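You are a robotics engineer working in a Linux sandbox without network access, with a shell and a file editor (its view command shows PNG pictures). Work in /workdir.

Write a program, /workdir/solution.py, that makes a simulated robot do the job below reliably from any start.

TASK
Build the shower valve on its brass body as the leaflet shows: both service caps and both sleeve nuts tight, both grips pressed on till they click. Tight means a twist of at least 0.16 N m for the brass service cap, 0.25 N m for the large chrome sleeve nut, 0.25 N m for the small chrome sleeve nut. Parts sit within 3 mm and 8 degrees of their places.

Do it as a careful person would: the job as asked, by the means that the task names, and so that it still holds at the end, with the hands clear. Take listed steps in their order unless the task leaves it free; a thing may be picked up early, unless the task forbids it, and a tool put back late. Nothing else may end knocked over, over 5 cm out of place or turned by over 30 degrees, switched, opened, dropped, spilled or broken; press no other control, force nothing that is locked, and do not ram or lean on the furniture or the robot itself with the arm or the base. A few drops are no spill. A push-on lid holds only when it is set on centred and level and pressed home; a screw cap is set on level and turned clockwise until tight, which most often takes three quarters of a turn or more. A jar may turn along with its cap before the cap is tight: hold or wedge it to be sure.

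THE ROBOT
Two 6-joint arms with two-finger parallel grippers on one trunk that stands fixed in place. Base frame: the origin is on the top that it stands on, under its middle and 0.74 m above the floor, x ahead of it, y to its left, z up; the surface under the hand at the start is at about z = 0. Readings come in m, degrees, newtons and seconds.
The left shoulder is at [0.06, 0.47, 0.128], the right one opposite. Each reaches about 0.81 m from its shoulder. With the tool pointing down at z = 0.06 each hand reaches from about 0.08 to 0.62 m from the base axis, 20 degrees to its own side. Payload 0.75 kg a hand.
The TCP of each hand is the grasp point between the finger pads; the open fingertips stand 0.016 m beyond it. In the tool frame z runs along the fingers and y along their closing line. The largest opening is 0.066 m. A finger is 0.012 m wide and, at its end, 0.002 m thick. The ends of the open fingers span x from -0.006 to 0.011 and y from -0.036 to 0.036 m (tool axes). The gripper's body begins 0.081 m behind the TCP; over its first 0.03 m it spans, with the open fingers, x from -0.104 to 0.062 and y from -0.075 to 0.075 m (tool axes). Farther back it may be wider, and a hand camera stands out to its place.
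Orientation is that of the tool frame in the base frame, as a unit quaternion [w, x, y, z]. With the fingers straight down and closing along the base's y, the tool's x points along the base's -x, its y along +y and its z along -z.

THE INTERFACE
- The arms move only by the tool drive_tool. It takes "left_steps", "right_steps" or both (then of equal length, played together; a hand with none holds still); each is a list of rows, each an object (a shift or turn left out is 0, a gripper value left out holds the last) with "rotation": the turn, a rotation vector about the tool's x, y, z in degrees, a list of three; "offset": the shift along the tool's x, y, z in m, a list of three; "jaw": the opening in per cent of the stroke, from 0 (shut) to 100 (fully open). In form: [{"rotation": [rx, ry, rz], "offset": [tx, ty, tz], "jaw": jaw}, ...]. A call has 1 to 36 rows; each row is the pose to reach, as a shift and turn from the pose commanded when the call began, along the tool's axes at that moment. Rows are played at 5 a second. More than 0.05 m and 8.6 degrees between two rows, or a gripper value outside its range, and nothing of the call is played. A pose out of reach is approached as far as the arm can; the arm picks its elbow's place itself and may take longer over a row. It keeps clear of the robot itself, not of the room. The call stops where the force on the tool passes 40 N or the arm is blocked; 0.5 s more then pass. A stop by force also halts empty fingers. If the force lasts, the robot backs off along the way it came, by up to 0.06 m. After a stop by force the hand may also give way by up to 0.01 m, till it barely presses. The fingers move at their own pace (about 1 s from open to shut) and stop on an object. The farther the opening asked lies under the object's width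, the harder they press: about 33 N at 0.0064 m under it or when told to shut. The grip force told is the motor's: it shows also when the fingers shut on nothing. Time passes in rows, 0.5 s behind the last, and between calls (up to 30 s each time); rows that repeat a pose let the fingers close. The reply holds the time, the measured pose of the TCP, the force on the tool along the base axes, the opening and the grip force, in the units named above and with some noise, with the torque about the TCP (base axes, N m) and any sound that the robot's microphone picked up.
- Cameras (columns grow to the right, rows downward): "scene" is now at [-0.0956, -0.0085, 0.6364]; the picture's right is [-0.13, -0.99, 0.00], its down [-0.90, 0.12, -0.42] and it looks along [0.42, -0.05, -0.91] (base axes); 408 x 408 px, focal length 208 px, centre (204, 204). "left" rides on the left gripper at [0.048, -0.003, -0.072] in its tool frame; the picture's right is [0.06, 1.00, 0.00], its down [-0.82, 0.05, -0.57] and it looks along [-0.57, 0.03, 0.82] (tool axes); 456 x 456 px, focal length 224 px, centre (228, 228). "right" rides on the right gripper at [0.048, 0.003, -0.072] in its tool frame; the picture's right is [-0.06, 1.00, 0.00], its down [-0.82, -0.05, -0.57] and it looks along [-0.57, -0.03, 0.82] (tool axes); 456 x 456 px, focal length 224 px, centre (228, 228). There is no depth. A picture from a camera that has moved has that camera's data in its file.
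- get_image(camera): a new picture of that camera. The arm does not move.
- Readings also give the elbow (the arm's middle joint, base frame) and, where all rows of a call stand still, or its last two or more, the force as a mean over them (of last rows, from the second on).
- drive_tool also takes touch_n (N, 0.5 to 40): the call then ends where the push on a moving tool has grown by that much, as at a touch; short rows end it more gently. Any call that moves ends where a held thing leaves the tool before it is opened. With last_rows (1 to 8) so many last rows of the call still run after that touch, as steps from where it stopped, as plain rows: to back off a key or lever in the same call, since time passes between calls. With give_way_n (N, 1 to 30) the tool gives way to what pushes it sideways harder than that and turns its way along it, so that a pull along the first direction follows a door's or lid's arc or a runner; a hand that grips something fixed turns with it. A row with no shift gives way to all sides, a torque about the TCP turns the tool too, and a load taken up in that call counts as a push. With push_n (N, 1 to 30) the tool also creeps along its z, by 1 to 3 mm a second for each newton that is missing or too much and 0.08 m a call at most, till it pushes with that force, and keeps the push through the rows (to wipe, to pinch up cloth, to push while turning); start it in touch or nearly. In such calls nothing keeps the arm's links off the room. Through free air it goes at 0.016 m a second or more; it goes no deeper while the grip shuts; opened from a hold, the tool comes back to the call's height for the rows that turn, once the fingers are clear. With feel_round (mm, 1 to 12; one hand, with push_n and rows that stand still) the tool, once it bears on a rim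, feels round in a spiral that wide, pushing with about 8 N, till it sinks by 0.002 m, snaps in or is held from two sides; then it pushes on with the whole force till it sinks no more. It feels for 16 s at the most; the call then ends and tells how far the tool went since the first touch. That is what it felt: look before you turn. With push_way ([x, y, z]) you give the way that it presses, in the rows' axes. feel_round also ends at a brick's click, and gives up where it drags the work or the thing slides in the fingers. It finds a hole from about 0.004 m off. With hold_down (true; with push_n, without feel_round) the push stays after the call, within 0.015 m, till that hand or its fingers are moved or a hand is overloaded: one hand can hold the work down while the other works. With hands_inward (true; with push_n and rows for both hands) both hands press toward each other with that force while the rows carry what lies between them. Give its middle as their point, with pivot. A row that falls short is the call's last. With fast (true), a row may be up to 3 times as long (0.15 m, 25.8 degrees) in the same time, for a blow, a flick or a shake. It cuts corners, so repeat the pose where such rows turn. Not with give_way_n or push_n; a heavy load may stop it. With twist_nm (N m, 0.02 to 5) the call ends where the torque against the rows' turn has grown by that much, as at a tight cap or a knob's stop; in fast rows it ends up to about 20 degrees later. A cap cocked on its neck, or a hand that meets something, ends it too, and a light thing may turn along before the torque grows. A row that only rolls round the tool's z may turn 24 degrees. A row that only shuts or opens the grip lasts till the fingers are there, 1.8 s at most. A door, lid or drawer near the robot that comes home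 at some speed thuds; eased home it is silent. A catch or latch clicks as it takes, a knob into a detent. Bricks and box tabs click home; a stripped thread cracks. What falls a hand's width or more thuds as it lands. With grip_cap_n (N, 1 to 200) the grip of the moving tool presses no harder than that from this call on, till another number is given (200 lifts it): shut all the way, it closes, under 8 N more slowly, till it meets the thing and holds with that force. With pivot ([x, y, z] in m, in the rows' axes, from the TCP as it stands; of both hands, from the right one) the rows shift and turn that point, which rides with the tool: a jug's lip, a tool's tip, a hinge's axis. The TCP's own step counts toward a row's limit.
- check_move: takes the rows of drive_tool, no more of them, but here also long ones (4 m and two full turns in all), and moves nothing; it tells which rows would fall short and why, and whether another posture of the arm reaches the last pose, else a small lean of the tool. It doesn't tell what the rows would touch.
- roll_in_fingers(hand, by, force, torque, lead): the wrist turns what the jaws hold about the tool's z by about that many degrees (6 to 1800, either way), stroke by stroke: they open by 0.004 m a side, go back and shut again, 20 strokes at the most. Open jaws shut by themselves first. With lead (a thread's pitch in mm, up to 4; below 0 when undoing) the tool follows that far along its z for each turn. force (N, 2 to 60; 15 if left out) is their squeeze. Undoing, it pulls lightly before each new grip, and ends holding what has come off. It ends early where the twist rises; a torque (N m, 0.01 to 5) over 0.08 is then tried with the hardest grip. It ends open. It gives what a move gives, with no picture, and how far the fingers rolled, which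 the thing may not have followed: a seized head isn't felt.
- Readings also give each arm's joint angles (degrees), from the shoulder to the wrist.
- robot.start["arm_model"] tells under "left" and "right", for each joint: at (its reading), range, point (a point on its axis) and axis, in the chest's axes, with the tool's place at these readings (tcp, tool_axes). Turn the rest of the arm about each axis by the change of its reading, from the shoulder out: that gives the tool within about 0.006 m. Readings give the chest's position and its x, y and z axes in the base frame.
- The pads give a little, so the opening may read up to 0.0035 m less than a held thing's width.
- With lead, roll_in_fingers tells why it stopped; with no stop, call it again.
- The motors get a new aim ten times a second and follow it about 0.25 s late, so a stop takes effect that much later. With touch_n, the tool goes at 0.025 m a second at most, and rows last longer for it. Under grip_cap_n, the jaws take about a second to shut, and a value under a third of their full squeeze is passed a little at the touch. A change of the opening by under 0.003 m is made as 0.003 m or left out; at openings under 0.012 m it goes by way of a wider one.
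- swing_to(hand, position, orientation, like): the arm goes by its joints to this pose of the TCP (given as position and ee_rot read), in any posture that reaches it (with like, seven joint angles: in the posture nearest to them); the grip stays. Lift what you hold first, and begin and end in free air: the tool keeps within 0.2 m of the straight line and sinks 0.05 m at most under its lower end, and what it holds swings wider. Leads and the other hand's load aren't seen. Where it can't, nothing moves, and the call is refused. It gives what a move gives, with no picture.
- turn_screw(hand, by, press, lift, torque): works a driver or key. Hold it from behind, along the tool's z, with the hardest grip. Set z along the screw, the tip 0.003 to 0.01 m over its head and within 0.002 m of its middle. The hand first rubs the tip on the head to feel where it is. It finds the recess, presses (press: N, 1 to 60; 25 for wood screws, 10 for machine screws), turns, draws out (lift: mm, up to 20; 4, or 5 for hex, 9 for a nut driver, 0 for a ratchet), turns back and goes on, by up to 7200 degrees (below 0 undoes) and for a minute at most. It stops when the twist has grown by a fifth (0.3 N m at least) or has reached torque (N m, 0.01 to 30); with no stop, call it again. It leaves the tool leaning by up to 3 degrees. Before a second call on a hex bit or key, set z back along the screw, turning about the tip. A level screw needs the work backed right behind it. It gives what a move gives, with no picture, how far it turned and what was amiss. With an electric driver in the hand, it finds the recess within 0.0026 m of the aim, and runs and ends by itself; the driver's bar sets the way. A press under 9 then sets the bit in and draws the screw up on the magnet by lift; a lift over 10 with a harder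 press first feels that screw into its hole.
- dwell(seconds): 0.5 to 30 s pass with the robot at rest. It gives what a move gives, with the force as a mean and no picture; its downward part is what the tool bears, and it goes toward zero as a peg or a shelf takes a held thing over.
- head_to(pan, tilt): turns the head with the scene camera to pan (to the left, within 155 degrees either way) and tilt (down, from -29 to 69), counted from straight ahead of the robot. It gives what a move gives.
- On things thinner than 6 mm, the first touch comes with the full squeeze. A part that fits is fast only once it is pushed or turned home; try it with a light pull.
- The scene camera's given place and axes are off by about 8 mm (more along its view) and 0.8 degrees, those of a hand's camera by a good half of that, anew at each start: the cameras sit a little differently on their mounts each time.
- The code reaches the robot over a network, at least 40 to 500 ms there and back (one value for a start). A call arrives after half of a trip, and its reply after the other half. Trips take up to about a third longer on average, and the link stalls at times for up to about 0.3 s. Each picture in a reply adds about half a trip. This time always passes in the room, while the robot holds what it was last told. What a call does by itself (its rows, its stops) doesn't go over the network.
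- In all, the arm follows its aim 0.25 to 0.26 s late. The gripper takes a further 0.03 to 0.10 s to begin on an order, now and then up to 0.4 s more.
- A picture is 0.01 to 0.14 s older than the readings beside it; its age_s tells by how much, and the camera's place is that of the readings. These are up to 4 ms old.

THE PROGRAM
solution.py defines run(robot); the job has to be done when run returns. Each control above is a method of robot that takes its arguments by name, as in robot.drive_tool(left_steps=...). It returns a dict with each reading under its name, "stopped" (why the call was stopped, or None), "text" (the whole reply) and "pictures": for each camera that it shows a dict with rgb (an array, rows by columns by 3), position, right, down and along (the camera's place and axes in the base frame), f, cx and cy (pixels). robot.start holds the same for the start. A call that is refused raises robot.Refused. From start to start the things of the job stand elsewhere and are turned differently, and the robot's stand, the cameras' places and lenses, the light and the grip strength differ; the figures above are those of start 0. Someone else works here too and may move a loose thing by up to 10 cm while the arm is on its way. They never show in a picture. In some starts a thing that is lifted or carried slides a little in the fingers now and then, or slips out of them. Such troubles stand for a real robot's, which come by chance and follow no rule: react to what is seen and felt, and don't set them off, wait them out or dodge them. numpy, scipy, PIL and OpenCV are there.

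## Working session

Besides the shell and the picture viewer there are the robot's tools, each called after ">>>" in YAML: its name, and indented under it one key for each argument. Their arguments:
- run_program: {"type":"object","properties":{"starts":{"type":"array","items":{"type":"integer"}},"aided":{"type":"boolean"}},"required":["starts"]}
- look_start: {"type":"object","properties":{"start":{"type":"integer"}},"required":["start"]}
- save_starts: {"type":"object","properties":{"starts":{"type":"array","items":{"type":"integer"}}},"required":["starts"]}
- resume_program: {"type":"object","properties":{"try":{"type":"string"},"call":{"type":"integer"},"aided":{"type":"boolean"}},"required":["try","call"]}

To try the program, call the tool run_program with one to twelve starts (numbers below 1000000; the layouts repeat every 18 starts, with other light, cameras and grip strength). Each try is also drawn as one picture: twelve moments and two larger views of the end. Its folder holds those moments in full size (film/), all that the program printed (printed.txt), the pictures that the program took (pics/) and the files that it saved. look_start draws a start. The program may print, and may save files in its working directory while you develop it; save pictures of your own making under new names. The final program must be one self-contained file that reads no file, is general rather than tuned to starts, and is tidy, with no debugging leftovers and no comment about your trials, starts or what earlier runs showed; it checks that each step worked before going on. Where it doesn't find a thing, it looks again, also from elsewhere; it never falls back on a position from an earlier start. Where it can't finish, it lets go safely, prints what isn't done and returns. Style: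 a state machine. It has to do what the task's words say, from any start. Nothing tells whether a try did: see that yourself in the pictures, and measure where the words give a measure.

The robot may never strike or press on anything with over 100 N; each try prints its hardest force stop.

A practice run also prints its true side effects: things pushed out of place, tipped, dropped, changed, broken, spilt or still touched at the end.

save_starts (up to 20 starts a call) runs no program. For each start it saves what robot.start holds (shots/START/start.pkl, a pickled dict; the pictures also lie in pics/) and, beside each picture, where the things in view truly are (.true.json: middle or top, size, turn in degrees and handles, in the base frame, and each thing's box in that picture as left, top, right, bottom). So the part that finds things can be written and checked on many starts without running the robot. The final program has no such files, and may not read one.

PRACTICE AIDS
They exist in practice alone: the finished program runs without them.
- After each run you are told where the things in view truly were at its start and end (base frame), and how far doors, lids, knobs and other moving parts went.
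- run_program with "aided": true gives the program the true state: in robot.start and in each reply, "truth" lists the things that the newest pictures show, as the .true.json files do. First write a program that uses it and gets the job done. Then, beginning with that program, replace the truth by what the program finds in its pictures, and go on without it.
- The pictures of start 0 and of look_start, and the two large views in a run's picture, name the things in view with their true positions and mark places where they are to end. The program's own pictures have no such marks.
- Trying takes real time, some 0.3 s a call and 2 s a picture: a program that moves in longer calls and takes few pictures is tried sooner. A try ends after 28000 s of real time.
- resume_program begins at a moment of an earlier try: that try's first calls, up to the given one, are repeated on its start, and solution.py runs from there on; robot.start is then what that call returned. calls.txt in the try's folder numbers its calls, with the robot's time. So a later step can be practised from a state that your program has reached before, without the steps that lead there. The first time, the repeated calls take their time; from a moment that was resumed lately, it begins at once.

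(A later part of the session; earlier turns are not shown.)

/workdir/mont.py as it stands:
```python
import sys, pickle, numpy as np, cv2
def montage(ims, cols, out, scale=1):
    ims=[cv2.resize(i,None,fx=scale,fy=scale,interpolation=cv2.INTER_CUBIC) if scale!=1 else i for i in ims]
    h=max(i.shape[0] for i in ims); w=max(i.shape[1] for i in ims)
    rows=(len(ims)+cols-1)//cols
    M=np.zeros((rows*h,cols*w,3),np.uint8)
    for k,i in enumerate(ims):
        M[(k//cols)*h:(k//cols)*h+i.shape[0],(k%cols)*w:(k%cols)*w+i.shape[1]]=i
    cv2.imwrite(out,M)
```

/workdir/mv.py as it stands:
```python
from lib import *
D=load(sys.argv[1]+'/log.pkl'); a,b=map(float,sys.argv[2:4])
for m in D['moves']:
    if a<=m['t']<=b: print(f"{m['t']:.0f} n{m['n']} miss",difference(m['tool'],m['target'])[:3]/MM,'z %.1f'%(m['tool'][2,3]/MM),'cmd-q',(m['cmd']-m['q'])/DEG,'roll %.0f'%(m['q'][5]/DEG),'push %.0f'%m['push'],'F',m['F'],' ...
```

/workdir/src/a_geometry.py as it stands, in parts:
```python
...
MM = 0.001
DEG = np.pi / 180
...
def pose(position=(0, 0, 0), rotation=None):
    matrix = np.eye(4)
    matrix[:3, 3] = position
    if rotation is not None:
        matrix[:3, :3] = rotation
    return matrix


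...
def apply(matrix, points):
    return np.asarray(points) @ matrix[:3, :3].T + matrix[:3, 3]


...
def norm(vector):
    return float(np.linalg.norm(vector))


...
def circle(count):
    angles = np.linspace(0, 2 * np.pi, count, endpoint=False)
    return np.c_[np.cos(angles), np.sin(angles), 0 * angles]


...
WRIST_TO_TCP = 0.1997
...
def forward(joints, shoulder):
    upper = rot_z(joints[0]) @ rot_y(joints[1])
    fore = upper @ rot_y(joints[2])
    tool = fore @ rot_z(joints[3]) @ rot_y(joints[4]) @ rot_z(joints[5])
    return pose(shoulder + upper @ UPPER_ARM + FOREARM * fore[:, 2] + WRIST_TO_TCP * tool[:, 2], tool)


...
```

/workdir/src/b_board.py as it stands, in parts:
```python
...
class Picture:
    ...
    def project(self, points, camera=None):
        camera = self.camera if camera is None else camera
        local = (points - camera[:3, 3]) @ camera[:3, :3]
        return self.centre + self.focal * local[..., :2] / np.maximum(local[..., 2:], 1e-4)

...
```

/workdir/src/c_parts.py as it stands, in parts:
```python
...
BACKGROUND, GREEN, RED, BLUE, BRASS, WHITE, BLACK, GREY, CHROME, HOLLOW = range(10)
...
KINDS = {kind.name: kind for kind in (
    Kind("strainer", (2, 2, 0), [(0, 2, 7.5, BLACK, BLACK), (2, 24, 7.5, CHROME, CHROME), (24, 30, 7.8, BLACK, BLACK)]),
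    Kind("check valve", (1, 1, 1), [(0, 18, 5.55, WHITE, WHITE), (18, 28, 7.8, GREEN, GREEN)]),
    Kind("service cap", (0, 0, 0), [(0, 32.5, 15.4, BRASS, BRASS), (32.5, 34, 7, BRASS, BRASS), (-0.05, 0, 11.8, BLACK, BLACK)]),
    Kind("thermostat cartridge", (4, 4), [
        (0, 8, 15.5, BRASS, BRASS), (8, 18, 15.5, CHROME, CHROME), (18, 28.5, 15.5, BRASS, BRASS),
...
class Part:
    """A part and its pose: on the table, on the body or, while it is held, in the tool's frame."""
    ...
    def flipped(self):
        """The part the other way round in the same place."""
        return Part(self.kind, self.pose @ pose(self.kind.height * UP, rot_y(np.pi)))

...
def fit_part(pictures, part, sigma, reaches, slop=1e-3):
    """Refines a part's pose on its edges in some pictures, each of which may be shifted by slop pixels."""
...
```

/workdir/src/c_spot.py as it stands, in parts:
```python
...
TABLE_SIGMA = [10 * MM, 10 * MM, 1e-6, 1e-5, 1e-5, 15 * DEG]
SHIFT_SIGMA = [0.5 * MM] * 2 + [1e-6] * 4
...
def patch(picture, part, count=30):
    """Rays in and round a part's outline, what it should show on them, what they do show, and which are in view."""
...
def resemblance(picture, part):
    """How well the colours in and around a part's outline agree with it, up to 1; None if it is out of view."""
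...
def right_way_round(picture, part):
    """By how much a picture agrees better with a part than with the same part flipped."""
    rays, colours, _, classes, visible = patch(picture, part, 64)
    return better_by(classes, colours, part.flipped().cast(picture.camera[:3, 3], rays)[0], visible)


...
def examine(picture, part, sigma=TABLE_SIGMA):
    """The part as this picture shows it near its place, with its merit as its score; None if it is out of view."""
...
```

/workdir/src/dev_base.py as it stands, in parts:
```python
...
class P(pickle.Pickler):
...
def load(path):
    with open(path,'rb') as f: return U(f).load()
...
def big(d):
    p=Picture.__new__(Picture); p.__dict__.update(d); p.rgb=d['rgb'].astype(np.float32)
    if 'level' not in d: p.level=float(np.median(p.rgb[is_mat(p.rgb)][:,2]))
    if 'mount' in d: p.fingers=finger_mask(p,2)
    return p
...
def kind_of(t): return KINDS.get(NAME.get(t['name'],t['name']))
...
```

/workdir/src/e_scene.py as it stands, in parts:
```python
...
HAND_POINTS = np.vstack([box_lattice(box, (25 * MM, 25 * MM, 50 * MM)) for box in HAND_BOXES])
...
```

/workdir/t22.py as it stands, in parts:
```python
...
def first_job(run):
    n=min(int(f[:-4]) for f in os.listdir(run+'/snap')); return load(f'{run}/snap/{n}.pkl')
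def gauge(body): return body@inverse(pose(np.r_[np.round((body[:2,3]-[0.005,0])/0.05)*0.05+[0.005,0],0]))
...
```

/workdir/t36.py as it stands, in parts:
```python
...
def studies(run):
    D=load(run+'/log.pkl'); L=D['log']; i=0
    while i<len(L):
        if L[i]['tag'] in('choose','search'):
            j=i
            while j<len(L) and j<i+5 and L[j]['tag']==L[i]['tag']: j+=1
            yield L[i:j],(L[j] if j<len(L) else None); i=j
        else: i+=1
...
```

View /workdir/v/cv.png

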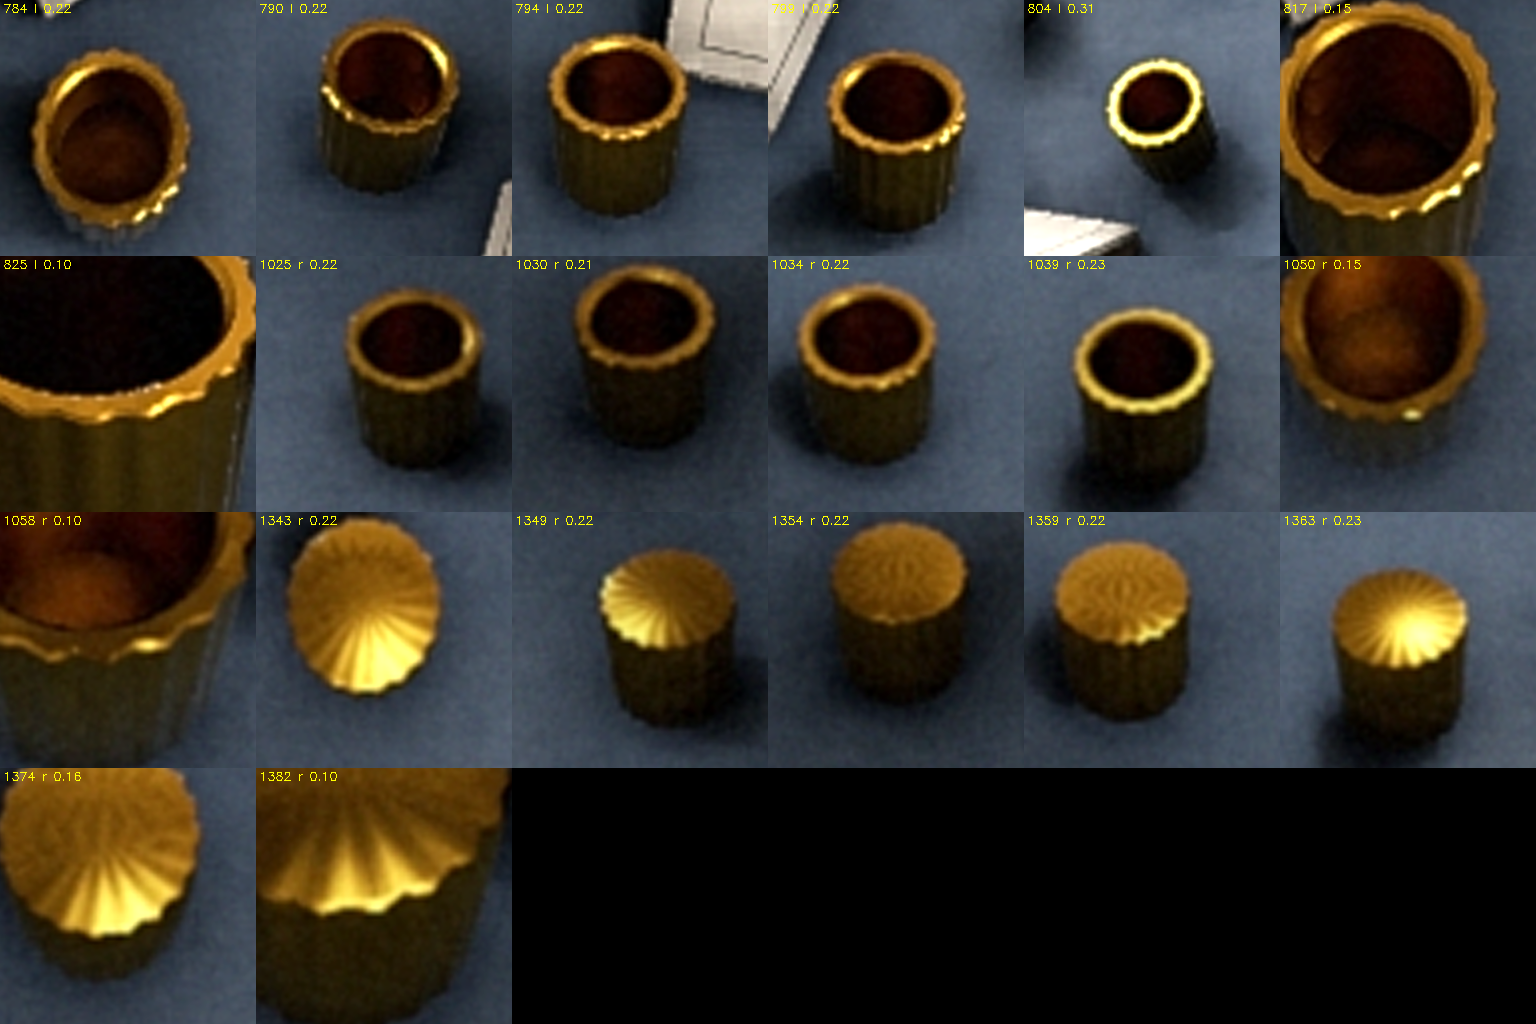

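```bash
cd /workdir; cat t22.py | head -30; cat > t40.py <<'E'
# per view: both ways round, for a study in a log.  RUN t0 t1
from t36 import *
run='runs/'+sys.argv[1]; j=first_job(run); W=gauge(j.scene.body)
for E,nxt in studies(run):
    if not float(sys.argv[2])<E[0]['t']<float(sys.argv[3]): continue
    k=KINDS[E[0]['kind']]; ps=[big(e['pic']) for e in E]; place=np.mean([p.camera[:3,3] for p in ps],0)*[1,1,0]
    T=min([t for e in E for t in e['truth'] if kind_of(t) is k],key=lambda t:norm((apply(W,t['centre'])-place)[:2])); c=apply(W,T['centre'])
    print(E[0]['t'],T['tilt'],c)
    up=Part(k,pose(c*[1,1,0]))
    for h in (up,up.flipped()):
        h=Part(k,fit_part(ps,h,TABLE_SIGMA,(8,6,4,3,2),1.5)); S=[examine(p,h,SHIFT_SIGMA) for p in ps]
        print('  way',h.way,((h.middle-c)/MM).round(1),'merit',[round(s.score,2) for s in S if s],'res',[round(resemblance(p,s),2) for p,s in zip(ps,S) if s],'rwr',[round(right_way_round(p,s),2) for p,s in zip(ps,S) if s])
    for p,s in zip(ps,S):
        if s:
            rays,col,d,cl,vis=patch(p,s,64); m=cv2.erode((col==BLACK).astype(np.uint8),np.ones((3,3)))>0
            px=p.project(p.camera[:3,3]+rays)[m].round().astype(int); rgb=p.rgb[px[:,1],px[:,0]]
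            print('    bore rgb',np.percentile(rgb,[20,50,80],axis=0).round().astype(int).tolist(),'level',round(p.level),'classes',cl[m].mean(0).round(2))
E
python3 t40.py 028_start110 770 1400
```

```text
# survey tracker on logs: beliefs of true parts, top false candidates
from lib import *
def first_job(run):
    n=min(int(f[:-4]) for f in os.listdir(run+'/snap')); return load(f'{run}/snap/{n}.pkl')
def gauge(body): return body@inverse(pose(np.r_[np.round((body[:2,3]-[0.005,0])/0.05)*0.05+[0.005,0],0]))
def fresh(j):
    sc=Scene(j.arms); sc.body,sc.leaflet=j.scene.body,j.scene.leaflet; return sc
def pic(j,e):
    p=big(e['pic']); [a for a in j.arms if a.side==e['side']][0].place_camera(p); return p
if __name__=='__main__':
  for run in sys.argv[1:]:
    D=load(run+'/log.pkl'); j=first_job(run); sc=fresh(j); W=gauge(sc.body)
    E=[e for e in D['log'] if e['tag']=='survey']; t0=time.time()
    sc.take_in([pic(j,e) for e in E])
    T=[(kind_of(t),apply(W,t['centre'])) for e in E for t in e['truth'] if kind_of(t)]
    def off(p): return min([norm(c-p.middle) for k,c in T if k is p.kind]+[9])
    print(run[5:],len(E),len(sc.loose),f'{time.time()-t0:.0f}s',' '.join(f'{p.kind.name[:4]}{p.belief:.2f}'+(f'OFF{off(p)/MM:.0f}' if off(p)>0.004 else '') for p in sc.loose),'|',[f'{c.kind.name[:7]} {c.belief:.2f}' for c in sc.candidates if c not in sc.loose and not any(c.overlaps(p) for p in sc.loose)][:3])
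783.5 180 [0.48 0.15 0.02]
  way 0 [0.3 0.1 0. ] merit [0.67, 0.65, 0.73, 0.67, 0.43] res [0.61, 0.64, 0.68, 0.63, 0.44] rwr [0.36, 0.06, 0.02, -0.09, -0.11]
  way 2 [ 0.2  0.2 -0. ] merit [0.42, 0.45, 0.51, 0.48, 0.32] res [0.33, 0.42, 0.44, 0.43, 0.31] rwr [-0.36, -0.04, 0.0, 0.13, 0.1]
    bore rgb [[20, 4, 0], [29, 9, 1], [41, 15, 2]] level 84 classes [0.   0.   0.84 0.   0.39 0.   0.02 0.  ]
    bore rgb [[17, 1, 0], [25, 4, 0], [33, 6, 2]] level 77 classes [0.   0.   0.93 0.   0.07 0.   0.03 0.  ]
    bore rgb [[17, 2, 0], [28, 4, 1], [38, 9, 3]] level 87 classes [0.02 0.   0.87 0.   0.08 0.   0.08 0.  ]
    bore rgb [[10, 0, 0], [20, 2, 0], [26, 4, 2]] level 94 classes [0.01 0.   0.79 0.   0.08 0.   0.21 0.  ]
    bore rgb [[12, 0, 0], [23, 3, 0], [34, 5, 2]] level 99 classes [0.   0.   0.86 0.   0.09 0.   0.19 0.  ]
895.8 180 [0.14 0.   0.02]
  way 0 [ 0.8 -0.5  0. ] merit [0.76, 0.8, 0.37, 0.62] res [0.65, 0.67, 0.41, 0.62] rwr [0.48, -0.11, -0.22, -0.07]
  way 2 [ 1.  -0.7 -0. ] merit [0.44, 0.6, 0.24, 0.45] res [0.31, 0.51, 0.28, 0.42] rwr [-0.48, 0.13, 0.23, 0.11]
    bore rgb [[19, 4, 0], [36, 12, 2], [77, 44, 5]] level 111 classes [0.   0.   0.55 0.   0.58 0.   0.1  0.  ]
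    bore rgb [[12, 1, 0], [22, 4, 1], [30, 6, 2]] level 105 classes [0.01 0.   0.83 0.   0.08 0.   0.21 0.  ]
    bore rgb [[8, 0, 0], [22, 2, 0], [30, 4, 2]] level 103 classes [0.03 0.   0.73 0.   0.07 0.   0.31 0.  ]
    bore rgb [[19, 2, 0], [26, 4, 1], [38, 6, 2]] level 126 classes [0.   0.   0.96 0.   0.05 0.   0.16 0.  ]
1018.9 180 [ 0.41 -0.43  0.02]
  way 0 [0.1 0.6 0. ] merit [0.83, 0.5, 0.58, 0.72, 0.42] res [0.78, 0.61, 0.61, 0.68, 0.56] rwr [0.75, -0.13, -0.18, 0.03, -0.18]
  way 2 [ 0.1  0.4 -0. ] merit [0.45, 0.51, 0.49, 0.49, 0.38] res [0.34, 0.45, 0.45, 0.44, 0.39] rwr [-0.73, 0.13, 0.22, 0.0, 0.18]
    bore rgb [[31, 9, 0], [58, 28, 2], [81, 46, 5]] level 92 classes [0.   0.   0.43 0.   0.75 0.   0.01 0.  ]
    bore rgb [[9, 0, 0], [14, 2, 0], [22, 3, 2]] level 90 classes [0.02 0.   0.7  0.   0.14 0.   0.27 0.  ]
    bore rgb [[7, 0, 0], [14, 1, 0], [19, 3, 2]] level 91 classes [0.04 0.   0.64 0.   0.12 0.   0.34 0.  ]
    bore rgb [[16, 0, 0], [21, 2, 0], [25, 5, 2]] level 84 classes [0.01 0.   0.88 0.   0.07 0.   0.07 0.  ]
    bore rgb [[6, 0, 0], [14, 1, 0], [20, 3, 2]] level 80 classes [0.06 0.   0.63 0.   0.11 0.   0.29 0.  ]
1156.1 180 [ 0.41 -0.42  0.02]
  way 0 [-0.1  0.6  0. ] merit [0.82, 0.58, 0.59, 0.67, 0.49] res [0.75, 0.65, 0.62, 0.66, 0.61] rwr [0.72, -0.08, -0.11, 0.01, -0.31]
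  way 2 [ 0.   0.5 -0. ] merit [0.46, 0.5, 0.47, 0.47, 0.45] res [0.33, 0.41, 0.39, 0.43, 0.49] rwr [-0.73, 0.11, 0.14, 0.03, 0.33]
    bore rgb [[30, 9, 0], [54, 26, 2], [79, 45, 5]] level 89 classes [0.   0.   0.46 0.   0.74 0.   0.   0.  ]
    bore rgb [[9, 0, 0], [14, 1, 0], [18, 4, 2]] level 84 classes [0.04 0.   0.72 0.   0.13 0.   0.24 0.  ]
    bore rgb [[8, 0, 0], [13, 2, 0], [19, 4, 2]] level 91 classes [0.04 0.   0.54 0.   0.21 0.   0.35 0.  ]
    bore rgb [[15, 0, 0], [24, 4, 0], [32, 7, 2]] level 81 classes [0.02 0.   0.87 0.   0.06 0.   0.1  0.  ]
    bore rgb [[4, 0, 0], [8, 1, 0], [12, 3, 1]] level 77 classes [0.14 0.   0.33 0.   0.17 0.   0.51 0.  ]
1268.5 90 [ 0.37 -0.42  0.02]
  way 0 [-1.2  0.6  1. ] merit [0.39, 0.44, 0.44, 0.4, 0.23] res [0.52, 0.67, 0.66, 0.69, 0.46] rwr [0.94, 0.91, 0.77, 0.95, 0.16]
  way 2 [-1.1  0.7  1. ] merit [0.18, 0.24, 0.25, 0.24, 0.14] res [0.21, 0.33, 0.35, 0.3, 0.34] rwr [-0.94, -0.91, -0.74, -0.94, -0.16]
    bore rgb [[74, 45, 0], [94, 60, 8], [143, 108, 32]] level 83 classes [0.05 0.   0.   0.   0.95 0.   0.   0.  ]
    bore rgb [[78, 51, 4], [107, 76, 16], [160, 127, 45]] level 95 classes [0.08 0.   0.   0.   0.93 0.   0.   0.  ]
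    bore rgb [[82, 52, 5], [93, 60, 12], [100, 65, 39]] level 99 classes [0.19 0.   0.   0.   0.77 0.04 0.01 0.09]
    bore rgb [[116, 77, 13], [131, 87, 18], [140, 94, 22]] level 85 classes [0.04 0.   0.   0.   0.96 0.02 0.   0.  ]
    bore rgb [[71, 77, 53], [148, 135, 86], [193, 180, 108]] level 82 classes [0.87 0.   0.   0.   0.17 0.1  0.   0.15]
1343.2 0 [ 0.41 -0.4   0.02]
  way 0 [0.2 1.  0. ] merit [0.86, 0.72, 0.76, 0.89, 0.76] res [0.82, 0.81, 0.8, 0.84, 0.77] rwr [0.94, 0.97, 0.98, 0.98, 0.75]
  way 2 [ 0.3  1.  -0. ] merit [0.42, 0.43, 0.44, 0.5, 0.46] res [0.3, 0.36, 0.36, 0.39, 0.37] rwr [-0.94, -0.97, -0.98, -0.98, -0.76]
    bore rgb [[98, 61, 6], [116, 76, 11], [177, 135, 36]] level 90 classes [0.05 0.   0.   0.   0.95 0.   0.   0.  ]
    bore rgb [[73, 45, 4], [87, 57, 8], [143, 107, 27]] level 82 classes [0.02 0.   0.   0.   0.98 0.   0.   0.  ]
    bore rgb [[91, 56, 4], [100, 63, 8], [111, 72, 12]] level 90 classes [0. 0. 0. 0. 1. 0. 0. 0.]
    bore rgb [[120, 77, 10], [127, 84, 14], [133, 89, 19]] level 78 classes [0. 0. 0. 0. 1. 0. 0. 0.]
    bore rgb [[111, 74, 13], [161, 119, 30], [227, 205, 85]] level 88 classes [0.24 0.   0.   0.   0.77 0.   0.   0.  ]
```

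```bash
cd /workdir; cat > ev.sh <<'E'
# events: RUN t0 t1 [all]
if [ -n "$4" ]; then cat runs/$1/events.txt; else grep -v '^[0-9]*s #[0-9]*       ' runs/$1/events.txt; fi | awk -v a=$2 -v b=$3 '{t=$1+0} t>=a && t<=b' | cut -c1-170
E
grep -n '!!' runs/028_start109/events.txt | cut -c1-120; t=$(grep 'stands 17.9' runs/028_start109/events.txt | cut -d's' -f1); sh ev.sh 028_start109 $((t-110)) $((t+45)) all
```

```text
60:252s #142 !! forced drop
196:709s #375 !! forced drop
337:1102s #596 !! it is not home, and stands 17.9 mm above its seat
358:1149s #626 !! forced drop
499:1558s #851 !! forced drop
992s #521       F27 z40.8 xy-0.4,2.3 aim0.0,0.0,36.8 read[3.1, 4.7, 32.4]  
993s #522       F0 z41.0 xy-0.1,2.0 aim0.0,0.0,36.8 read[-2.0, -4.8, 8.3]  
996s #524 inspect thermostat cartridge right
996s #525    truth [0.305, 0.05, 0.076] tilt 0 foot 43.00 yaw 36.00
996s #525 press thermostat cartridge right
1008s #528    truth [0.305, 0.05, 0.076] tilt 0 foot 43.00 yaw 36.00
1016s #534       F0 z91.3 xy-0.4,-0.7 aim0.0,0.0,91.2 read[0.8, -1.3, 4.7]  
1017s #535       F0 z89.6 xy-0.5,-0.4 aim0.0,0.0,87.3 read[1.4, -3.2, 11.1]  
1018s #536       F0 z89.6 xy-0.4,-0.5 aim0.0,0.0,85.6 read[1.6, -2.6, 14.6]  
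1019s #537       F9 z89.6 xy-0.5,-0.4 aim0.0,0.0,85.6 read[-2.9, 4.8, 15.6]  
1020s #538       F0 z89.6 xy-0.4,-0.4 aim0.0,0.0,85.6 read[-4.5, 9.0, 5.8]  
1022s #539 inspect thermostat cartridge left
1022s #540    truth [0.305, 0.05, 0.076] tilt 0 foot 43.00 yaw 36.00
1022s #540 next_step thermostat cartridge left
1022s #540 choose flow cartridge left
1022s #540 approach flow cartridge left tilt 16 w19 way 0->0 at [124. -99.  29.] b0.69 r 0.57 relay False
1028s #542 grasp flow cartridge left
1037s #548    truth [0.129, -0.099, 0.029] tilt 0 foot 0.00 yaw 126.00
1041s #550 carry flow cartridge left
1045s #551 set_on flow cartridge left
1045s #552    truth [0.39, 0.05, 0.116] tilt 0 foot 86.00 yaw 164.00 inhand [ 1.6 -0.9 -3.4] tilt 0.5
1052s #558       F0 z75.6 xy-0.3,-1.0 aim0.0,0.0,72.6 read[0.9, -0.9, 3.2]  
1053s #559       F3 z70.0 xy-0.9,-0.1 aim0.0,0.0,71.6 read[0.7, -0.4, 2.9]  
1054s #560       F2 z67.4 xy-0.9,-0.2 aim0.0,0.0,66.0 read[2.8, -1.4, 7.2]  
1056s #561       F2 z66.2 xy0.9,-1.2 aim0.0,0.0,63.8 read[2.7, -1.6, 6.2]  
1057s #562       F2 z65.9 xy1.2,-1.2 aim0.0,0.0,63.8 read[2.7, -2.0, 5.3]  
1058s #563       F3 z65.0 xy2.2,-1.1 aim0.0,0.0,63.8 read[3.4, -4.1, 7.4]  
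1059s #564       F3 z64.6 xy2.5,-1.6 aim0.0,0.0,61.0 read[6.1, -5.2, 12.2]  
1060s #565       F11 z61.3 xy2.0,-0.5 aim0.0,0.0,60.6 read[5.0, -4.5, 12.1]  
1062s #566       F11 z60.5 xy2.0,-0.6 aim0.0,0.0,57.3 read[5.3, -5.9, 17.2]  
1063s #567       F19 z58.2 xy2.0,-0.4 aim0.0,0.0,56.5 read[4.2, -5.3, 20.1]  
1064s #568       F19 z56.4 xy1.9,-0.2 aim0.0,0.0,54.2 read[3.7, -4.8, 20.8]  
1065s #569       F19 z53.8 xy1.9,-0.3 aim0.0,0.0,52.4 read[4.9, -7.9, 20.9]  
1066s #570       F19 z52.4 xy2.1,-0.4 aim0.0,0.0,49.8 read[5.0, -5.4, 21.1]  
1068s #571       F19 z51.0 xy2.2,-0.6 aim0.0,0.0,48.4 read[4.2, -5.0, 21.3]  
1069s #572       F19 z50.0 xy2.0,-0.6 aim0.0,0.0,47.0 read[3.4, -4.9, 21.7]  
1070s #573       F27 z47.6 xy2.1,-0.3 aim0.0,0.0,46.0 read[5.3, -6.4, 27.3]  
1071s #574       F27 z46.9 xy1.9,-0.3 aim0.0,0.0,43.6 read[3.0, -4.8, 27.4]  
1072s #575       F30 z43.0 xy2.2,-0.4 aim0.0,0.0,42.9 read[1.7, -1.6, 25.3]  
1074s #576       F30 z41.8 xy2.0,-0.5 aim0.0,0.0,39.0 read[6.3, -7.6, 32.2]  
1075s #577       F30 z41.5 xy2.0,-0.4 aim0.0,0.0,37.8 read[5.9, -5.3, 33.2]  
1076s #578       F30 z41.5 xy2.0,-0.4 aim0.0,0.0,37.5 read[4.9, -6.5, 33.6]  
1077s #579       F0 z41.8 xy2.0,-0.4 aim0.0,0.0,37.5 read[1.2, -1.8, 8.5]  
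1081s #581 inspect flow cartridge left
1081s #582    truth [0.39, 0.05, 0.073] tilt 2 foot 43.00 yaw 164.00
1081s #582 press flow cartridge left
1087s #584    truth [0.39, 0.05, 0.073] tilt 2 foot 43.00 yaw 164.00
1095s #590       F0 z100.2 xy0.8,-2.0 aim0.0,0.0,88.6 read[2.4, -4.4, 21.7]  
1096s #591       F9 z100.1 xy0.7,-2.2 aim0.0,0.0,88.6 read[4.2, -8.0, 30.6]  
1097s #592       F13 z100.0 xy0.6,-2.0 aim0.0,0.0,88.6 read[-4.5, 5.0, 27.0]  
1098s #593       F21 z99.9 xy0.6,-2.0 aim0.0,0.0,88.6 read[-7.2, 7.6, 34.2]  
1100s #594       F21 z99.9 xy0.6,-2.0 aim0.0,0.0,88.6 read[-1.8, 1.0, 37.6]  
1100s #595       F0 z100.1 xy0.6,-2.0 aim0.0,0.0,88.6 read[2.3, -4.4, 20.7]  
1102s #596 !! it is not home, and stands 17.9 mm above its seat
1102s #596 recover flow cartridge left
1103s #597 inspect flow cartridge left
1103s #598    truth [0.39, 0.05, 0.072] tilt 0 foot 43.00 yaw 165.00
1103s #598 press flow cartridge left
1105s #600    truth [0.39, 0.05, 0.072] tilt 0 foot 43.00 yaw 165.00
1113s #606       F0 z85.2 xy0.5,-0.6 aim0.0,0.0,85.4 read[2.7, -3.8, 4.3]  
1114s #607       F0 z83.1 xy1.3,-0.9 aim0.0,0.0,81.2 read[1.3, -1.9, 4.0]  
1115s #608       F0 z81.5 xy0.9,-0.5 aim0.0,0.0,79.1 read[6.1, -6.6, 12.2]  
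1116s #609       F0 z81.5 xy0.9,-0.5 aim0.0,0.0,77.5 read[5.3, -6.1, 11.8]  
1118s #610       F9 z81.4 xy0.9,-0.9 aim0.0,0.0,77.5 read[4.8, -5.1, 19.3]  
1118s #611       F0 z81.5 xy0.8,-0.9 aim0.0,0.0,77.5 read[6.8, -9.0, 13.7]  
1120s #612 inspect flow cartridge left
1120s #613    truth [0.39, 0.05, 0.072] tilt 0 foot 43.00 yaw 165.00
1120s #613 next_step flow cartridge left
1120s #613 choose large nut left
1120s #613 approach large nut right tilt 16 w51 way 0->0 at [468. -97.  11.] b0.70 r 0.55 relay False
1134s #616 grasp large nut right
1142s #622    truth [0.474, -0.096, 0.011] tilt 0 foot 0.00 yaw 127.00
1146s #624 carry large nut right
```

```bash
cd /workdir; sh ev.sh 028_start116 200 470; echo; sh ev.sh 028_start116 905 1010; python3 mv.py runs/028_start116 940 960 | cut -c1-220;  python3 mv.py runs/028_start116 350 366 | cut -c1-220
```

```text
203s #92 grasp strainer left
213s #98    truth [0.189, 0.191, 0.015] tilt 0 foot 0.00 yaw -81.00
218s #100 carry strainer left
222s #102 FORCED DROP strainer [287.  98. 135.]
222s #102 !! forced drop
222s #102 recover strainer left
223s #103 search strainer left
226s #105    truth [0.305, 0.22, 0.057] tilt 0 foot 42.00 yaw -53.00
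232s #107    truth [0.305, 0.22, 0.057] tilt 0 foot 42.00 yaw -53.00
237s #109    truth [0.305, 0.22, 0.057] tilt 0 foot 42.00 yaw -53.00
242s #111    truth [0.305, 0.22, 0.057] tilt 0 foot 42.00 yaw -53.00
248s #113    truth [0.305, 0.22, 0.057] tilt 0 foot 42.00 yaw -53.00
258s #115    truth [0.305, 0.22, 0.057] tilt 0 foot 42.00 yaw -53.00
262s #117    truth [0.305, 0.22, 0.057] tilt 0 foot 42.00 yaw -53.00
267s #119    truth [0.305, 0.22, 0.057] tilt 0 foot 42.00 yaw -53.00
271s #121    truth [0.305, 0.22, 0.057] tilt 0 foot 42.00 yaw -53.00
276s #123    truth [0.305, 0.22, 0.057] tilt 0 foot 42.00 yaw -53.00
280s #125    truth [0.305, 0.22, 0.057] tilt 0 foot 42.00 yaw -53.00
285s #127    truth [0.305, 0.22, 0.057] tilt 0 foot 42.00 yaw -53.00
295s #130    truth [0.305, 0.22, 0.057] tilt 0 foot 42.00 yaw -53.00
300s #132    truth [0.305, 0.22, 0.057] tilt 0 foot 42.00 yaw -53.00
304s #134    truth [0.305, 0.22, 0.057] tilt 0 foot 42.00 yaw -53.00
309s #136    truth [0.305, 0.22, 0.057] tilt 0 foot 42.00 yaw -53.00
313s #138    truth [0.305, 0.22, 0.057] tilt 0 foot 42.00 yaw -53.00
317s #140    truth [0.305, 0.22, 0.057] tilt 0 foot 42.00 yaw -53.00
322s #142    truth [0.305, 0.22, 0.057] tilt 0 foot 42.00 yaw -53.00
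322s #142 !! it was not found
322s #142 recover strainer left
322s #142 choose strainer left
322s #142 search strainer left
332s #145    truth [0.045, 0.307, 0.008] tilt 90 foot -3.00 yaw -130.00
338s #147    truth [0.045, 0.307, 0.008] tilt 90 foot -3.00 yaw -130.00
344s #149    truth [0.045, 0.307, 0.008] tilt 90 foot -3.00 yaw -130.00
352s #151    truth [0.305, 0.22, 0.057] tilt 0 foot 42.00 yaw -53.00
352s #151 choose strainer left
352s #151 approach strainer left tilt 105 w16 way 1->1 at [ 52. 309.   8.] b0.60 r 0.16 relay True
360s #153 grasp strainer left
369s #159    truth [0.045, 0.307, 0.008] tilt 90 foot -3.00 yaw -130.00
375s #161 put_down strainer left
400s #173 choose strainer left
403s #175    truth [0.135, 0.124, 0.008] tilt 90 foot -1.00 yaw 10.00
410s #177    truth [0.135, 0.124, 0.008] tilt 90 foot -1.00 yaw 10.00
415s #179    truth [0.135, 0.124, 0.008] tilt 90 foot -1.00 yaw 10.00
420s #181    truth [0.305, 0.22, 0.057] tilt 0 foot 42.00 yaw -53.00
425s #183    truth [0.135, 0.124, 0.008] tilt 90 foot -1.00 yaw 10.00
425s #183 choose strainer left
425s #183 approach strainer left tilt 50 w16 way 1->0 at [141. 125.   8.] b0.54 r 0.35 relay True
438s #185 grasp strainer left
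447s #191    truth [0.135, 0.124, 0.008] tilt 90 foot -1.00 yaw 10.00
451s #193 put_down strainer left

910s #419    truth [0.315, 0.525, 0.016] tilt 90 foot 0.00 yaw -73.00
915s #421    truth [0.315, 0.525, 0.016] tilt 90 foot 0.00 yaw -73.00
920s #423    truth [0.315, 0.525, 0.016] tilt 90 foot 0.00 yaw -73.00
925s #425    truth [0.315, 0.525, 0.016] tilt 90 foot 0.00 yaw -73.00
925s #425 choose service cap left
925s #425 approach service cap left tilt 65 w31 way 1->1 at [321. 524.  15.] b0.68 r 0.27 relay True
933s #427 grasp service cap left
952s #434    truth [0.315, 0.525, 0.016] tilt 90 foot 0.00 yaw -73.00
952s #434 !! the fingers are 18 mm off
952s #434 recover service cap left
955s #435 choose service cap left
955s #435 approach service cap left tilt 120 w31 way 1->1 at [321. 526.  15.] b0.83 r 0.27 relay True
969s #438 grasp service cap left
979s #444    truth [0.315, 0.525, 0.016] tilt 90 foot 0.00 yaw -73.00
984s #446 put_down service cap left
1010s #458 choose service cap left
946 n49 miss [-1.12 -2.42 -2.63] z 54.9 cmd-q [-0.04 -0.15 -0.17  1.81  0.08 -1.58] roll -155 push 0 F [0.6, 1.3, 3.0] Tz -0.01 op 47.0 
948 n5 miss [ 0.78 -0.87  1.21] z 48.9 cmd-q [ 0.13  0.05  0.25  0.98 -0.44 -0.53] roll -153 push 0 F [1.3, 0.5, 4.2] Tz -0.17 op 47.0 
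950 n5 miss [-0.21 -1.47  3.03] z 40.9 cmd-q [-0.12  0.55  0.57  0.64 -1.73 -0.42] roll -149 push 0 F [-3.9, 1.0, 17.5] Tz -0.4 op 47.0 
951 n4 miss [-0.15 -1.41 10.38] z 40.8 cmd-q [-0. -0.  0.  0.  0. -0.] roll -149 push 0 F [-4.5, 2.2, 17.3] Tz -0.41 op 47.0 
952 n4 miss [-0.05 -1.32 17.66] z 40.7 cmd-q [-0.  0. -0.  0. -0. -0.] roll -149 push 0 F [-4.2, 2.7, 16.7] Tz -0.46 op 47.0 
955 n10 miss [ -1.8    4.53 -12.02] z 80.7 cmd-q [-0.14 -0.76 -1.18  0.62  0.99 -0.57] roll -159 push 0 F [-0.6, -0.4, -5.2] Tz 0.14 op 47.0 
352 n33 miss [1.38 0.84 1.01] z 133.6 cmd-q [-0.07  0.35  0.36 -0.35 -0.22 -0.05] roll 150 push 0 F [0.1, -1.8, 3.8] Tz -0.02 op 65.9 
360 n12 miss [1.79 0.23 0.08] z 96.2 cmd-q [-0.09  0.29  0.34 -0.58 -0.14  0.01] roll 140 push 0 F [-0.1, -0.4, 3.2] Tz -0.07 op 65.9 
363 n7 miss [ 5.85  1.43 23.62] z 69.1 cmd-q [ 0. -0.  0.  0.  0.  0.] roll 137 push 0 F [1.1, -0.8, 2.7] Tz 0.04 op 32.0 
365 n4 miss [ -5.59  -0.11 -15.12] z 23.1 cmd-q [-0.03  0.17  0.03  0.01 -0.    0.07] roll 132 push 0 F [0.0, -1.1, 5.1] Tz 0.05 op 32.0 
```

```bash
cd /workdir; sh ev.sh 028_start103 860 1130; echo; sh ev.sh 028_start103 1900 2080; echo; sh ev.sh 028_start113 500 720 
```

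```text
865s #416    truth [0.205, 0.02, 0.069] tilt 0 foot 52.00 yaw 41.00
871s #418    truth [0.205, 0.02, 0.069] tilt 0 foot 52.00 yaw 41.00
876s #420    truth [0.139, -0.087, 0.016] tilt 90 foot -2.00 yaw 150.00
880s #422    truth [0.139, -0.087, 0.016] tilt 90 foot -2.00 yaw 150.00
880s #422 choose service cap left
880s #422 approach service cap right tilt 90 w31 way 1->1 at [140. -89.  15.] b0.58 r 0.39 relay True
889s #424 grasp service cap right
898s #430    truth [0.139, -0.087, 0.016] tilt 90 foot -2.00 yaw 150.00
903s #432 put_down service cap right
926s #444 choose service cap right
929s #446    truth [0.415, -0.469, 0.016] tilt 90 foot -4.00 yaw 90.00
935s #448    truth [0.415, -0.469, 0.016] tilt 90 foot -4.00 yaw 90.00
940s #450    truth [0.415, -0.469, 0.016] tilt 90 foot -4.00 yaw 90.00
944s #452    truth [0.415, -0.469, 0.016] tilt 90 foot -4.00 yaw 90.00
949s #454    truth [0.415, -0.469, 0.016] tilt 90 foot -4.00 yaw 90.00
949s #454 choose service cap right
949s #454 approach service cap right tilt 50 w31 way 1->0 at [ 415. -471.   15.] b0.69 r 0.36 relay True
960s #456 grasp service cap right
968s #462    truth [0.415, -0.469, 0.016] tilt 90 foot -4.00 yaw 90.00
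972s #464 put_down service cap right
980s #465 !! the right hand was stopped: stopped in row 29 (right hand): the held thing left the tool; the commanded pose is now the measured one
980s #465 recover service cap right
982s #466 search service cap right
988s #468    truth [0.395, -0.489, 0.017] tilt 0 foot 0.00 yaw -39.00
994s #470    truth [0.395, -0.489, 0.017] tilt 0 foot 0.00 yaw -39.00
999s #472    truth [0.395, -0.489, 0.017] tilt 0 foot 0.00 yaw -39.00
1004s #474    truth [0.395, -0.489, 0.017] tilt 0 foot 0.00 yaw -39.00
1009s #476    truth [0.395, -0.489, 0.017] tilt 0 foot 0.00 yaw -39.00
1009s #476 choose service cap right
1009s #476 approach service cap right tilt 0 w31 way 0->0 at [ 394. -491.   17.] b0.76 r 0.33 relay False
1020s #478 grasp service cap right
1028s #484    truth [0.395, -0.489, 0.017] tilt 0 foot 0.00 yaw -39.00
1033s #486 carry service cap right
1034s #487 !! the right hand was stopped: stopped in row 1 (right hand): the held thing left the tool; the commanded pose is now the measured one
1034s #487 recover service cap right
1038s #489 search service cap right
1040s #491    truth [0.392, -0.489, 0.017] tilt 0 foot 0.00 yaw -45.00
1046s #493    truth [0.392, -0.489, 0.017] tilt 0 foot 0.00 yaw -45.00
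1050s #495    truth [0.392, -0.489, 0.017] tilt 0 foot 0.00 yaw -45.00
1055s #497    truth [0.392, -0.489, 0.017] tilt 0 foot 0.00 yaw -45.00
1060s #499    truth [0.392, -0.489, 0.017] tilt 0 foot 0.00 yaw -45.00
1060s #499 choose service cap right
1060s #499 approach service cap right tilt 0 w31 way 0->0 at [ 392. -491.   17.] b0.77 r 0.33 relay False
1070s #501 grasp service cap right
1079s #507    truth [0.392, -0.489, 0.017] tilt 0 foot 0.00 yaw -45.00
1083s #509 carry service cap right
1088s #510 set_on service cap right
1088s #511    truth [0.206, -0.123, 0.113] tilt 1 foot 96.00 yaw 32.00 inhand [ 0.3  0.5 -1.3] tilt 0.5
1110s #527 inspect service cap right
1110s #528    truth [0.205, -0.12, 0.073] tilt 0 foot 57.00 yaw 32.00
1110s #528 tighten service cap right
1116s #530    truth [0.205, -0.12, 0.073] tilt 0 foot 57.00 yaw 32.00

1907s #941 choose temperature grip right
1914s #943    truth [0.409, -0.468, 0.023] tilt 90 foot -5.00 yaw 62.00
1920s #945    truth [0.409, -0.468, 0.023] tilt 90 foot -5.00 yaw 62.00
1925s #947    truth [0.409, -0.468, 0.023] tilt 90 foot -5.00 yaw 62.00
1930s #949    truth [0.409, -0.468, 0.023] tilt 90 foot -5.00 yaw 62.00
1935s #951    truth [0.409, -0.468, 0.023] tilt 90 foot -5.00 yaw 62.00
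1935s #951 choose temperature grip right
1935s #951 approach temperature grip right tilt 50 w45 way 1->0 at [ 408. -471.   23.] b0.75 r 0.35 relay True
1951s #954 grasp temperature grip right
1960s #960    truth [0.409, -0.468, 0.023] tilt 90 foot -5.00 yaw 62.00
1965s #962 !! the right hand was stopped: stopped in row 8 (right hand): the held thing left the tool; the commanded pose is now the measured one
1965s #962 recover temperature grip right
1968s #964 search temperature grip right
1976s #966    truth [0.442, -0.479, 0.014] tilt 0 foot 0.00 yaw 53.00
1982s #968    truth [0.442, -0.479, 0.014] tilt 0 foot 0.00 yaw 53.00
1987s #970    truth [0.442, -0.479, 0.014] tilt 0 foot 0.00 yaw 53.00
1992s #972    truth [0.442, -0.479, 0.014] tilt 0 foot 0.00 yaw 53.00
1996s #974    truth [0.442, -0.479, 0.014] tilt 0 foot 0.00 yaw 53.00
1996s #974 choose temperature grip right
1996s #974 approach temperature grip right tilt 0 w45 way 0->0 at [ 441. -482.   14.] b0.86 r 0.38 relay False
2006s #976 grasp temperature grip right
2014s #982    truth [0.442, -0.479, 0.014] tilt 0 foot 0.00 yaw 53.00
2019s #984 !! the right hand was stopped: stopped in row 7 (right hand): the held thing left the tool; the commanded pose is now the measured one
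2019s #984 recover temperature grip right
2024s #986 search temperature grip right
2026s #988    truth [0.436, -0.474, 0.014] tilt 0 foot 0.00 yaw 46.00
2032s #990    truth [0.436, -0.474, 0.014] tilt 0 foot 0.00 yaw 46.00
2037s #992    truth [0.436, -0.474, 0.014] tilt 0 foot 0.00 yaw 46.00
2041s #994    truth [0.436, -0.474, 0.014] tilt 0 foot 0.00 yaw 46.00
2046s #996    truth [0.436, -0.474, 0.014] tilt 0 foot 0.00 yaw 46.00
2046s #996 choose temperature grip right
2046s #996 approach temperature grip right tilt 0 w45 way 0->0 at [ 435. -476.   14.] b0.85 r 0.38 relay False
2055s #998 grasp temperature grip right
2064s #1004    truth [0.436, -0.474, 0.014] tilt 0 foot 0.00 yaw 46.00
2068s #1006 carry temperature grip right
2074s #1007 set_on temperature grip right
2074s #1008    truth [0.205, -0.054, 0.136] tilt 1 foot 121.00 yaw 118.00 inhand [ 0.9 -0.2 -1.3] tilt 0.6

522s #279 inspect check valve left
522s #280    truth [0.205, -0.07, 0.068] tilt 0 foot 54.00 yaw -70.00
522s #280 next_step check valve left
522s #280 choose service cap left
522s #280 approach service cap left tilt 0 w31 way 0->0 at [228. 154.  17.] b0.60 r 0.36 relay False
526s #282 grasp service cap left
534s #288    truth [0.228, 0.157, 0.017] tilt 0 foot 0.00 yaw -20.00
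538s #290 carry service cap left
541s #292 FORCED DROP service cap [211.  82. 129.]
541s #292 !! forced drop
541s #292 recover service cap left
543s #293 inspect service cap left
543s #294    truth [0.224, 0.138, 0.017] tilt 0 foot 0.00 yaw -14.00
546s #296    truth [0.224, 0.138, 0.017] tilt 0 foot 0.00 yaw -14.00
552s #298    truth [0.224, 0.138, 0.017] tilt 0 foot 0.00 yaw -14.00
556s #300    truth [0.224, 0.138, 0.017] tilt 0 foot 0.00 yaw -14.00
561s #302    truth [0.224, 0.138, 0.017] tilt 0 foot 0.00 yaw -14.00
565s #304    truth [0.224, 0.138, 0.017] tilt 0 foot 0.00 yaw -14.00
565s #304 search service cap left
571s #306    truth [0.224, 0.138, 0.017] tilt 0 foot 0.00 yaw -14.00
577s #308    truth [0.224, 0.138, 0.017] tilt 0 foot 0.00 yaw -14.00
581s #310    truth [0.224, 0.138, 0.017] tilt 0 foot 0.00 yaw -14.00
586s #312    truth [0.224, 0.138, 0.017] tilt 0 foot 0.00 yaw -14.00
590s #314    truth [0.224, 0.138, 0.017] tilt 0 foot 0.00 yaw -14.00
590s #314 choose service cap left
601s #316    truth [0.065, 0.253, 0.017] tilt 0 foot 0.00 yaw 126.00
607s #318    truth [0.065, 0.253, 0.017] tilt 0 foot 0.00 yaw 126.00
611s #320    truth [0.065, 0.253, 0.017] tilt 0 foot 0.00 yaw 126.00
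616s #322    truth [0.065, 0.253, 0.017] tilt 0 foot 0.00 yaw 126.00
621s #324    truth [0.065, 0.253, 0.017] tilt 0 foot 0.00 yaw 126.00
621s #324 choose service cap left
621s #324 approach service cap left tilt 0 w31 way 0->0 at [ 65. 252.  17.] b0.79 r 0.22 relay False
633s #326 grasp service cap left
641s #332    truth [0.065, 0.253, 0.017] tilt 0 foot 0.00 yaw 126.00
645s #334 carry service cap left
648s #335 set_on service cap left
648s #336    truth [0.202, 0.071, 0.116] tilt 0 foot 100.00 yaw 148.00 inhand [ 2.1 -1.   0.5] tilt 0.4
666s #350 inspect service cap left
666s #351    truth [0.205, 0.07, 0.073] tilt 0 foot 57.00 yaw 149.00
666s #351 tighten service cap left
673s #353    truth [0.205, 0.07, 0.073] tilt 0 foot 57.00 yaw 149.00
```

```bash
cd /workdir; cat > t41.py <<'E'
from lib import *
D=load('runs/028_start116/log.pkl')
for m in D['moves']:
    if 944<m['t']<953 or 359<m['t']<366: print(m['t'],m['side'],'goal',(m['goal']/DEG).round(),'q',(m['q']/DEG).round(),m['F'],(m['tool'][:3,3]/MM).round(),m['tool'][:3,2].round(2))
Q=[]
for r in glob.glob('runs/02[6-8]_*'):
    for m in load(r+'/log.pkl')['moves']: Q.append(np.r_[m['q']/DEG,norm(m['F']),m['push']])
Q=np.array(Q); np.save('v/q.npy',Q)
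import cv2
im=np.full((560,1440,3),255,np.uint8)
for q in Q: cv2.circle(im,(int((q[5]+180)*4),int(560-q[4]*4)),1,(0,0,0),-1)
for a in range(-180,181,30): cv2.putText(im,str(a),((a+180)*4,555),0,.4,(0,0,255))
for a in range(0,140,10): cv2.putText(im,str(a),(0,560-a*4),0,.4,(0,0,255))
cv2.imwrite('v/a.png',im)
E
python3 t41.py; grep -l SHORT runs/02*/printed.txt; grep -h SHORT runs/02*/printed.txt | cut -c1-150 | sed 's/.*(row [0-9]*://' | cut -c1-50 | sort | uniq -c | sort -rn | head
```

```text
360.2 left goal [-79. -26. 143. -16.  78. 141.] q [-78. -26. 143. -15.  78. 140.] [-0.1, -0.4, 3.2] [ 48. 313.  96.] [-0.2   0.17 -0.96]
363.1 left goal [-86. -13. 144. -10.  69. 133.] q [-82. -20. 144. -12.  73. 137.] [1.1, -0.8, 2.7] [ 51. 314.  69.] [-0.13  0.24 -0.96]
364.7 left goal [-86. -11. 145. -10.  67. 134.] q [-89.  -8. 145. -10.  64. 132.] [0.0, -1.1, 5.1] [ 39. 312.  23.] [-0.07  0.33 -0.94]
945.8 left goal [  24.  -22.  152.  -32.   31. -156.] q [  24.  -21.  152.  -34.   31. -155.] [0.6, 1.3, 3.0] [307. 520.  55.] [ 0.45 -0.05 -0.89]
947.6 left goal [  24.  -20.  153.  -34.   29. -153.] q [  24.  -20.  153.  -35.   29. -153.] [1.3, 0.5, 4.2] [309. 522.  49.] [ 0.45 -0.05 -0.89]
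949.5 left goal [  24.  -18.  154.  -38.   26. -149.] q [  24.  -18.  153.  -38.   28. -149.] [-3.9, 1.0, 17.5] [308. 521.  41.] [ 0.45 -0.06 -0.89]
950.6 left goal [  24.  -16.  154.  -41.   24. -146.] q [  24.  -18.  153.  -38.   27. -149.] [-4.5, 2.2, 17.3] [308. 521.  41.] [ 0.45 -0.05 -0.89]
951.6 left goal [  24.  -14.  155.  -45.   22. -142.] q [  24.  -18.  153.  -38.   27. -149.] [-4.2, 2.7, 16.7] [308. 521.  41.] [ 0.45 -0.05 -0.89]
runs/028_start116/printed.txt
      3  the arm would meet the robot's body; short by 0.0
```

```bash
cd /workdir; cat > t42.py <<'E'
from lib import *
Q=np.load('v/q.npy')
print('elbow pct',np.percentile(Q[:,2],[50,90,99,99.9,100]))
U,i=np.unique((Q[:,:6]/3).round(),axis=0,return_index=True); U=Q[i]
rows=[]
for q in U[U[:,2]>138]:
    j=q[:6]*DEG; T=forward(j,0); P=apply(T,HAND_POINTS); w=T[:3,3]-WRIST_TO_TCP*T[:3,2]
    r=np.linalg.norm(P[:,:2],axis=1); k=r.argmin()
    rows.append((r.min(),P[k,2],norm(w),q))
rows.sort(key=lambda r:r[2])
for r in rows[:14]: print(f'{r[0]/MM:.0f} z{r[1]/MM:.0f} w{r[2]/MM:.0f}',r[3].round())
print(); rows.sort(key=lambda r:r[0])
for r in rows[:14]: print(f'{r[0]/MM:.0f} z{r[1]/MM:.0f} w{r[2]/MM:.0f}',r[3].round())
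E
python3 t42.py; ls runs/028_start116/pics | head -3; ls runs/028_start116/film; grep -n '9[45][0-9]\.' runs/028_start116/calls.txt | cut -c1-160 | head
```

```text
elbow pct [ 84.72 119.29 147.6  157.12 160.62]
89 z76 w160 [ 25. -23. 161.  -6.  17.  13.   6.   0.]
90 z84 w165 [ 25. -25. 160.  -4.  20.  11.   5.   0.]
90 z90 w168 [ 25. -27. 159.  -2.  22.   9.   5.   0.]
92 z6 w169 [ 80. -17. 159. -51.  44.  99.   4.   0.]
103 z77 w171 [-56. -20. 159.  -0.  18.  -1.   5.   0.]
88 z97 w171 [ 25. -29. 159.  -2.  24.  10.   6.   0.]
102 z82 w172 [-56. -21. 158.  -0.  19.  -2.   5.   0.]
91 z16 w172 [ 80. -20. 158. -48.  46.  95.   5.   0.]
92 z17 w173 [ 79. -20. 158. -48.  46.  94.   5.   0.]
103 z86 w174 [-56. -22. 158.  -1.  20.  -1.   5.   0.]
88 z104 w175 [ 26. -30. 158.  -3.  26.  11.   4.   0.]
99 z53 w175 [-32. -13. 158. -62.  28. -72.   5.   0.]
101 z90 w175 [-56. -23. 158.  -2.  22.  -0.   4.   0.]
99 z57 w175 [-32. -14. 158. -60.  28. -75.   5.   0.]

36 z211 w239 [-45. -56. 145.  -7.  52.   1.   5.   0.]
43 z211 w243 [-55. -55. 144.  -6.  50.   7.   5.   0.]
50 z209 w243 [ 59. -53. 144.  -3.  48.   2.   6.   0.]
64 z209 w251 [ 64. -49. 142.   5.  45.  -4.   6.   0.]
86 z60 w249 [-78. -26. 143. -15.  78. 140.   3.   0.]
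86 z168 w209 [ 46. -39. 151.   0.  54.  -7.   4.   0.]
87 z160 w203 [ 47. -38. 152.  -2.  52.  -2.   4.   0.]
87 z22 w225 [ -71.  -22.  148.   11.   66. -141.    7.    0.]
87 z131 w263 [-40. -35. 140.  -1.  73.  67.   3.   0.]
87 z142 w190 [ 47. -36. 155.  -1.  48.  -3.   3.   0.]
87 z160 w203 [ 46. -38. 152.  -1.  53.  -4.   7.   0.]
88 z146 w271 [-103.  -37.  138.    1.   77.  -82.    6.    0.]
88 z104 w175 [ 26. -30. 158.  -3.  26.  11.   4.   0.]
88 z148 w203 [ 20. -37. 152.   7.  39. -10.   5.   0.]
000_left.json
000_left.png
000_right.json
00_0s.png
01_43s.png
02_148s.png
03_232s.png
04_373s.png
05_709s.png
06_876s.png
07_1199s.png
08_1480s.png
09_1827s.png
10_2492s.png
11_2637s.png
428:428 942.2 s drive_tool
429:429 945.8 s drive_tool
430:430 947.6 s drive_tool
431:431 949.5 s drive_tool
432:432 950.6 s drive_tool
433:433 951.6 s drive_tool
434:434 951.9 s get_image
435:435 955.2 s drive_tool
890:890 1940.7 s drive_tool
891:891 1942.1 s drive_tool
```

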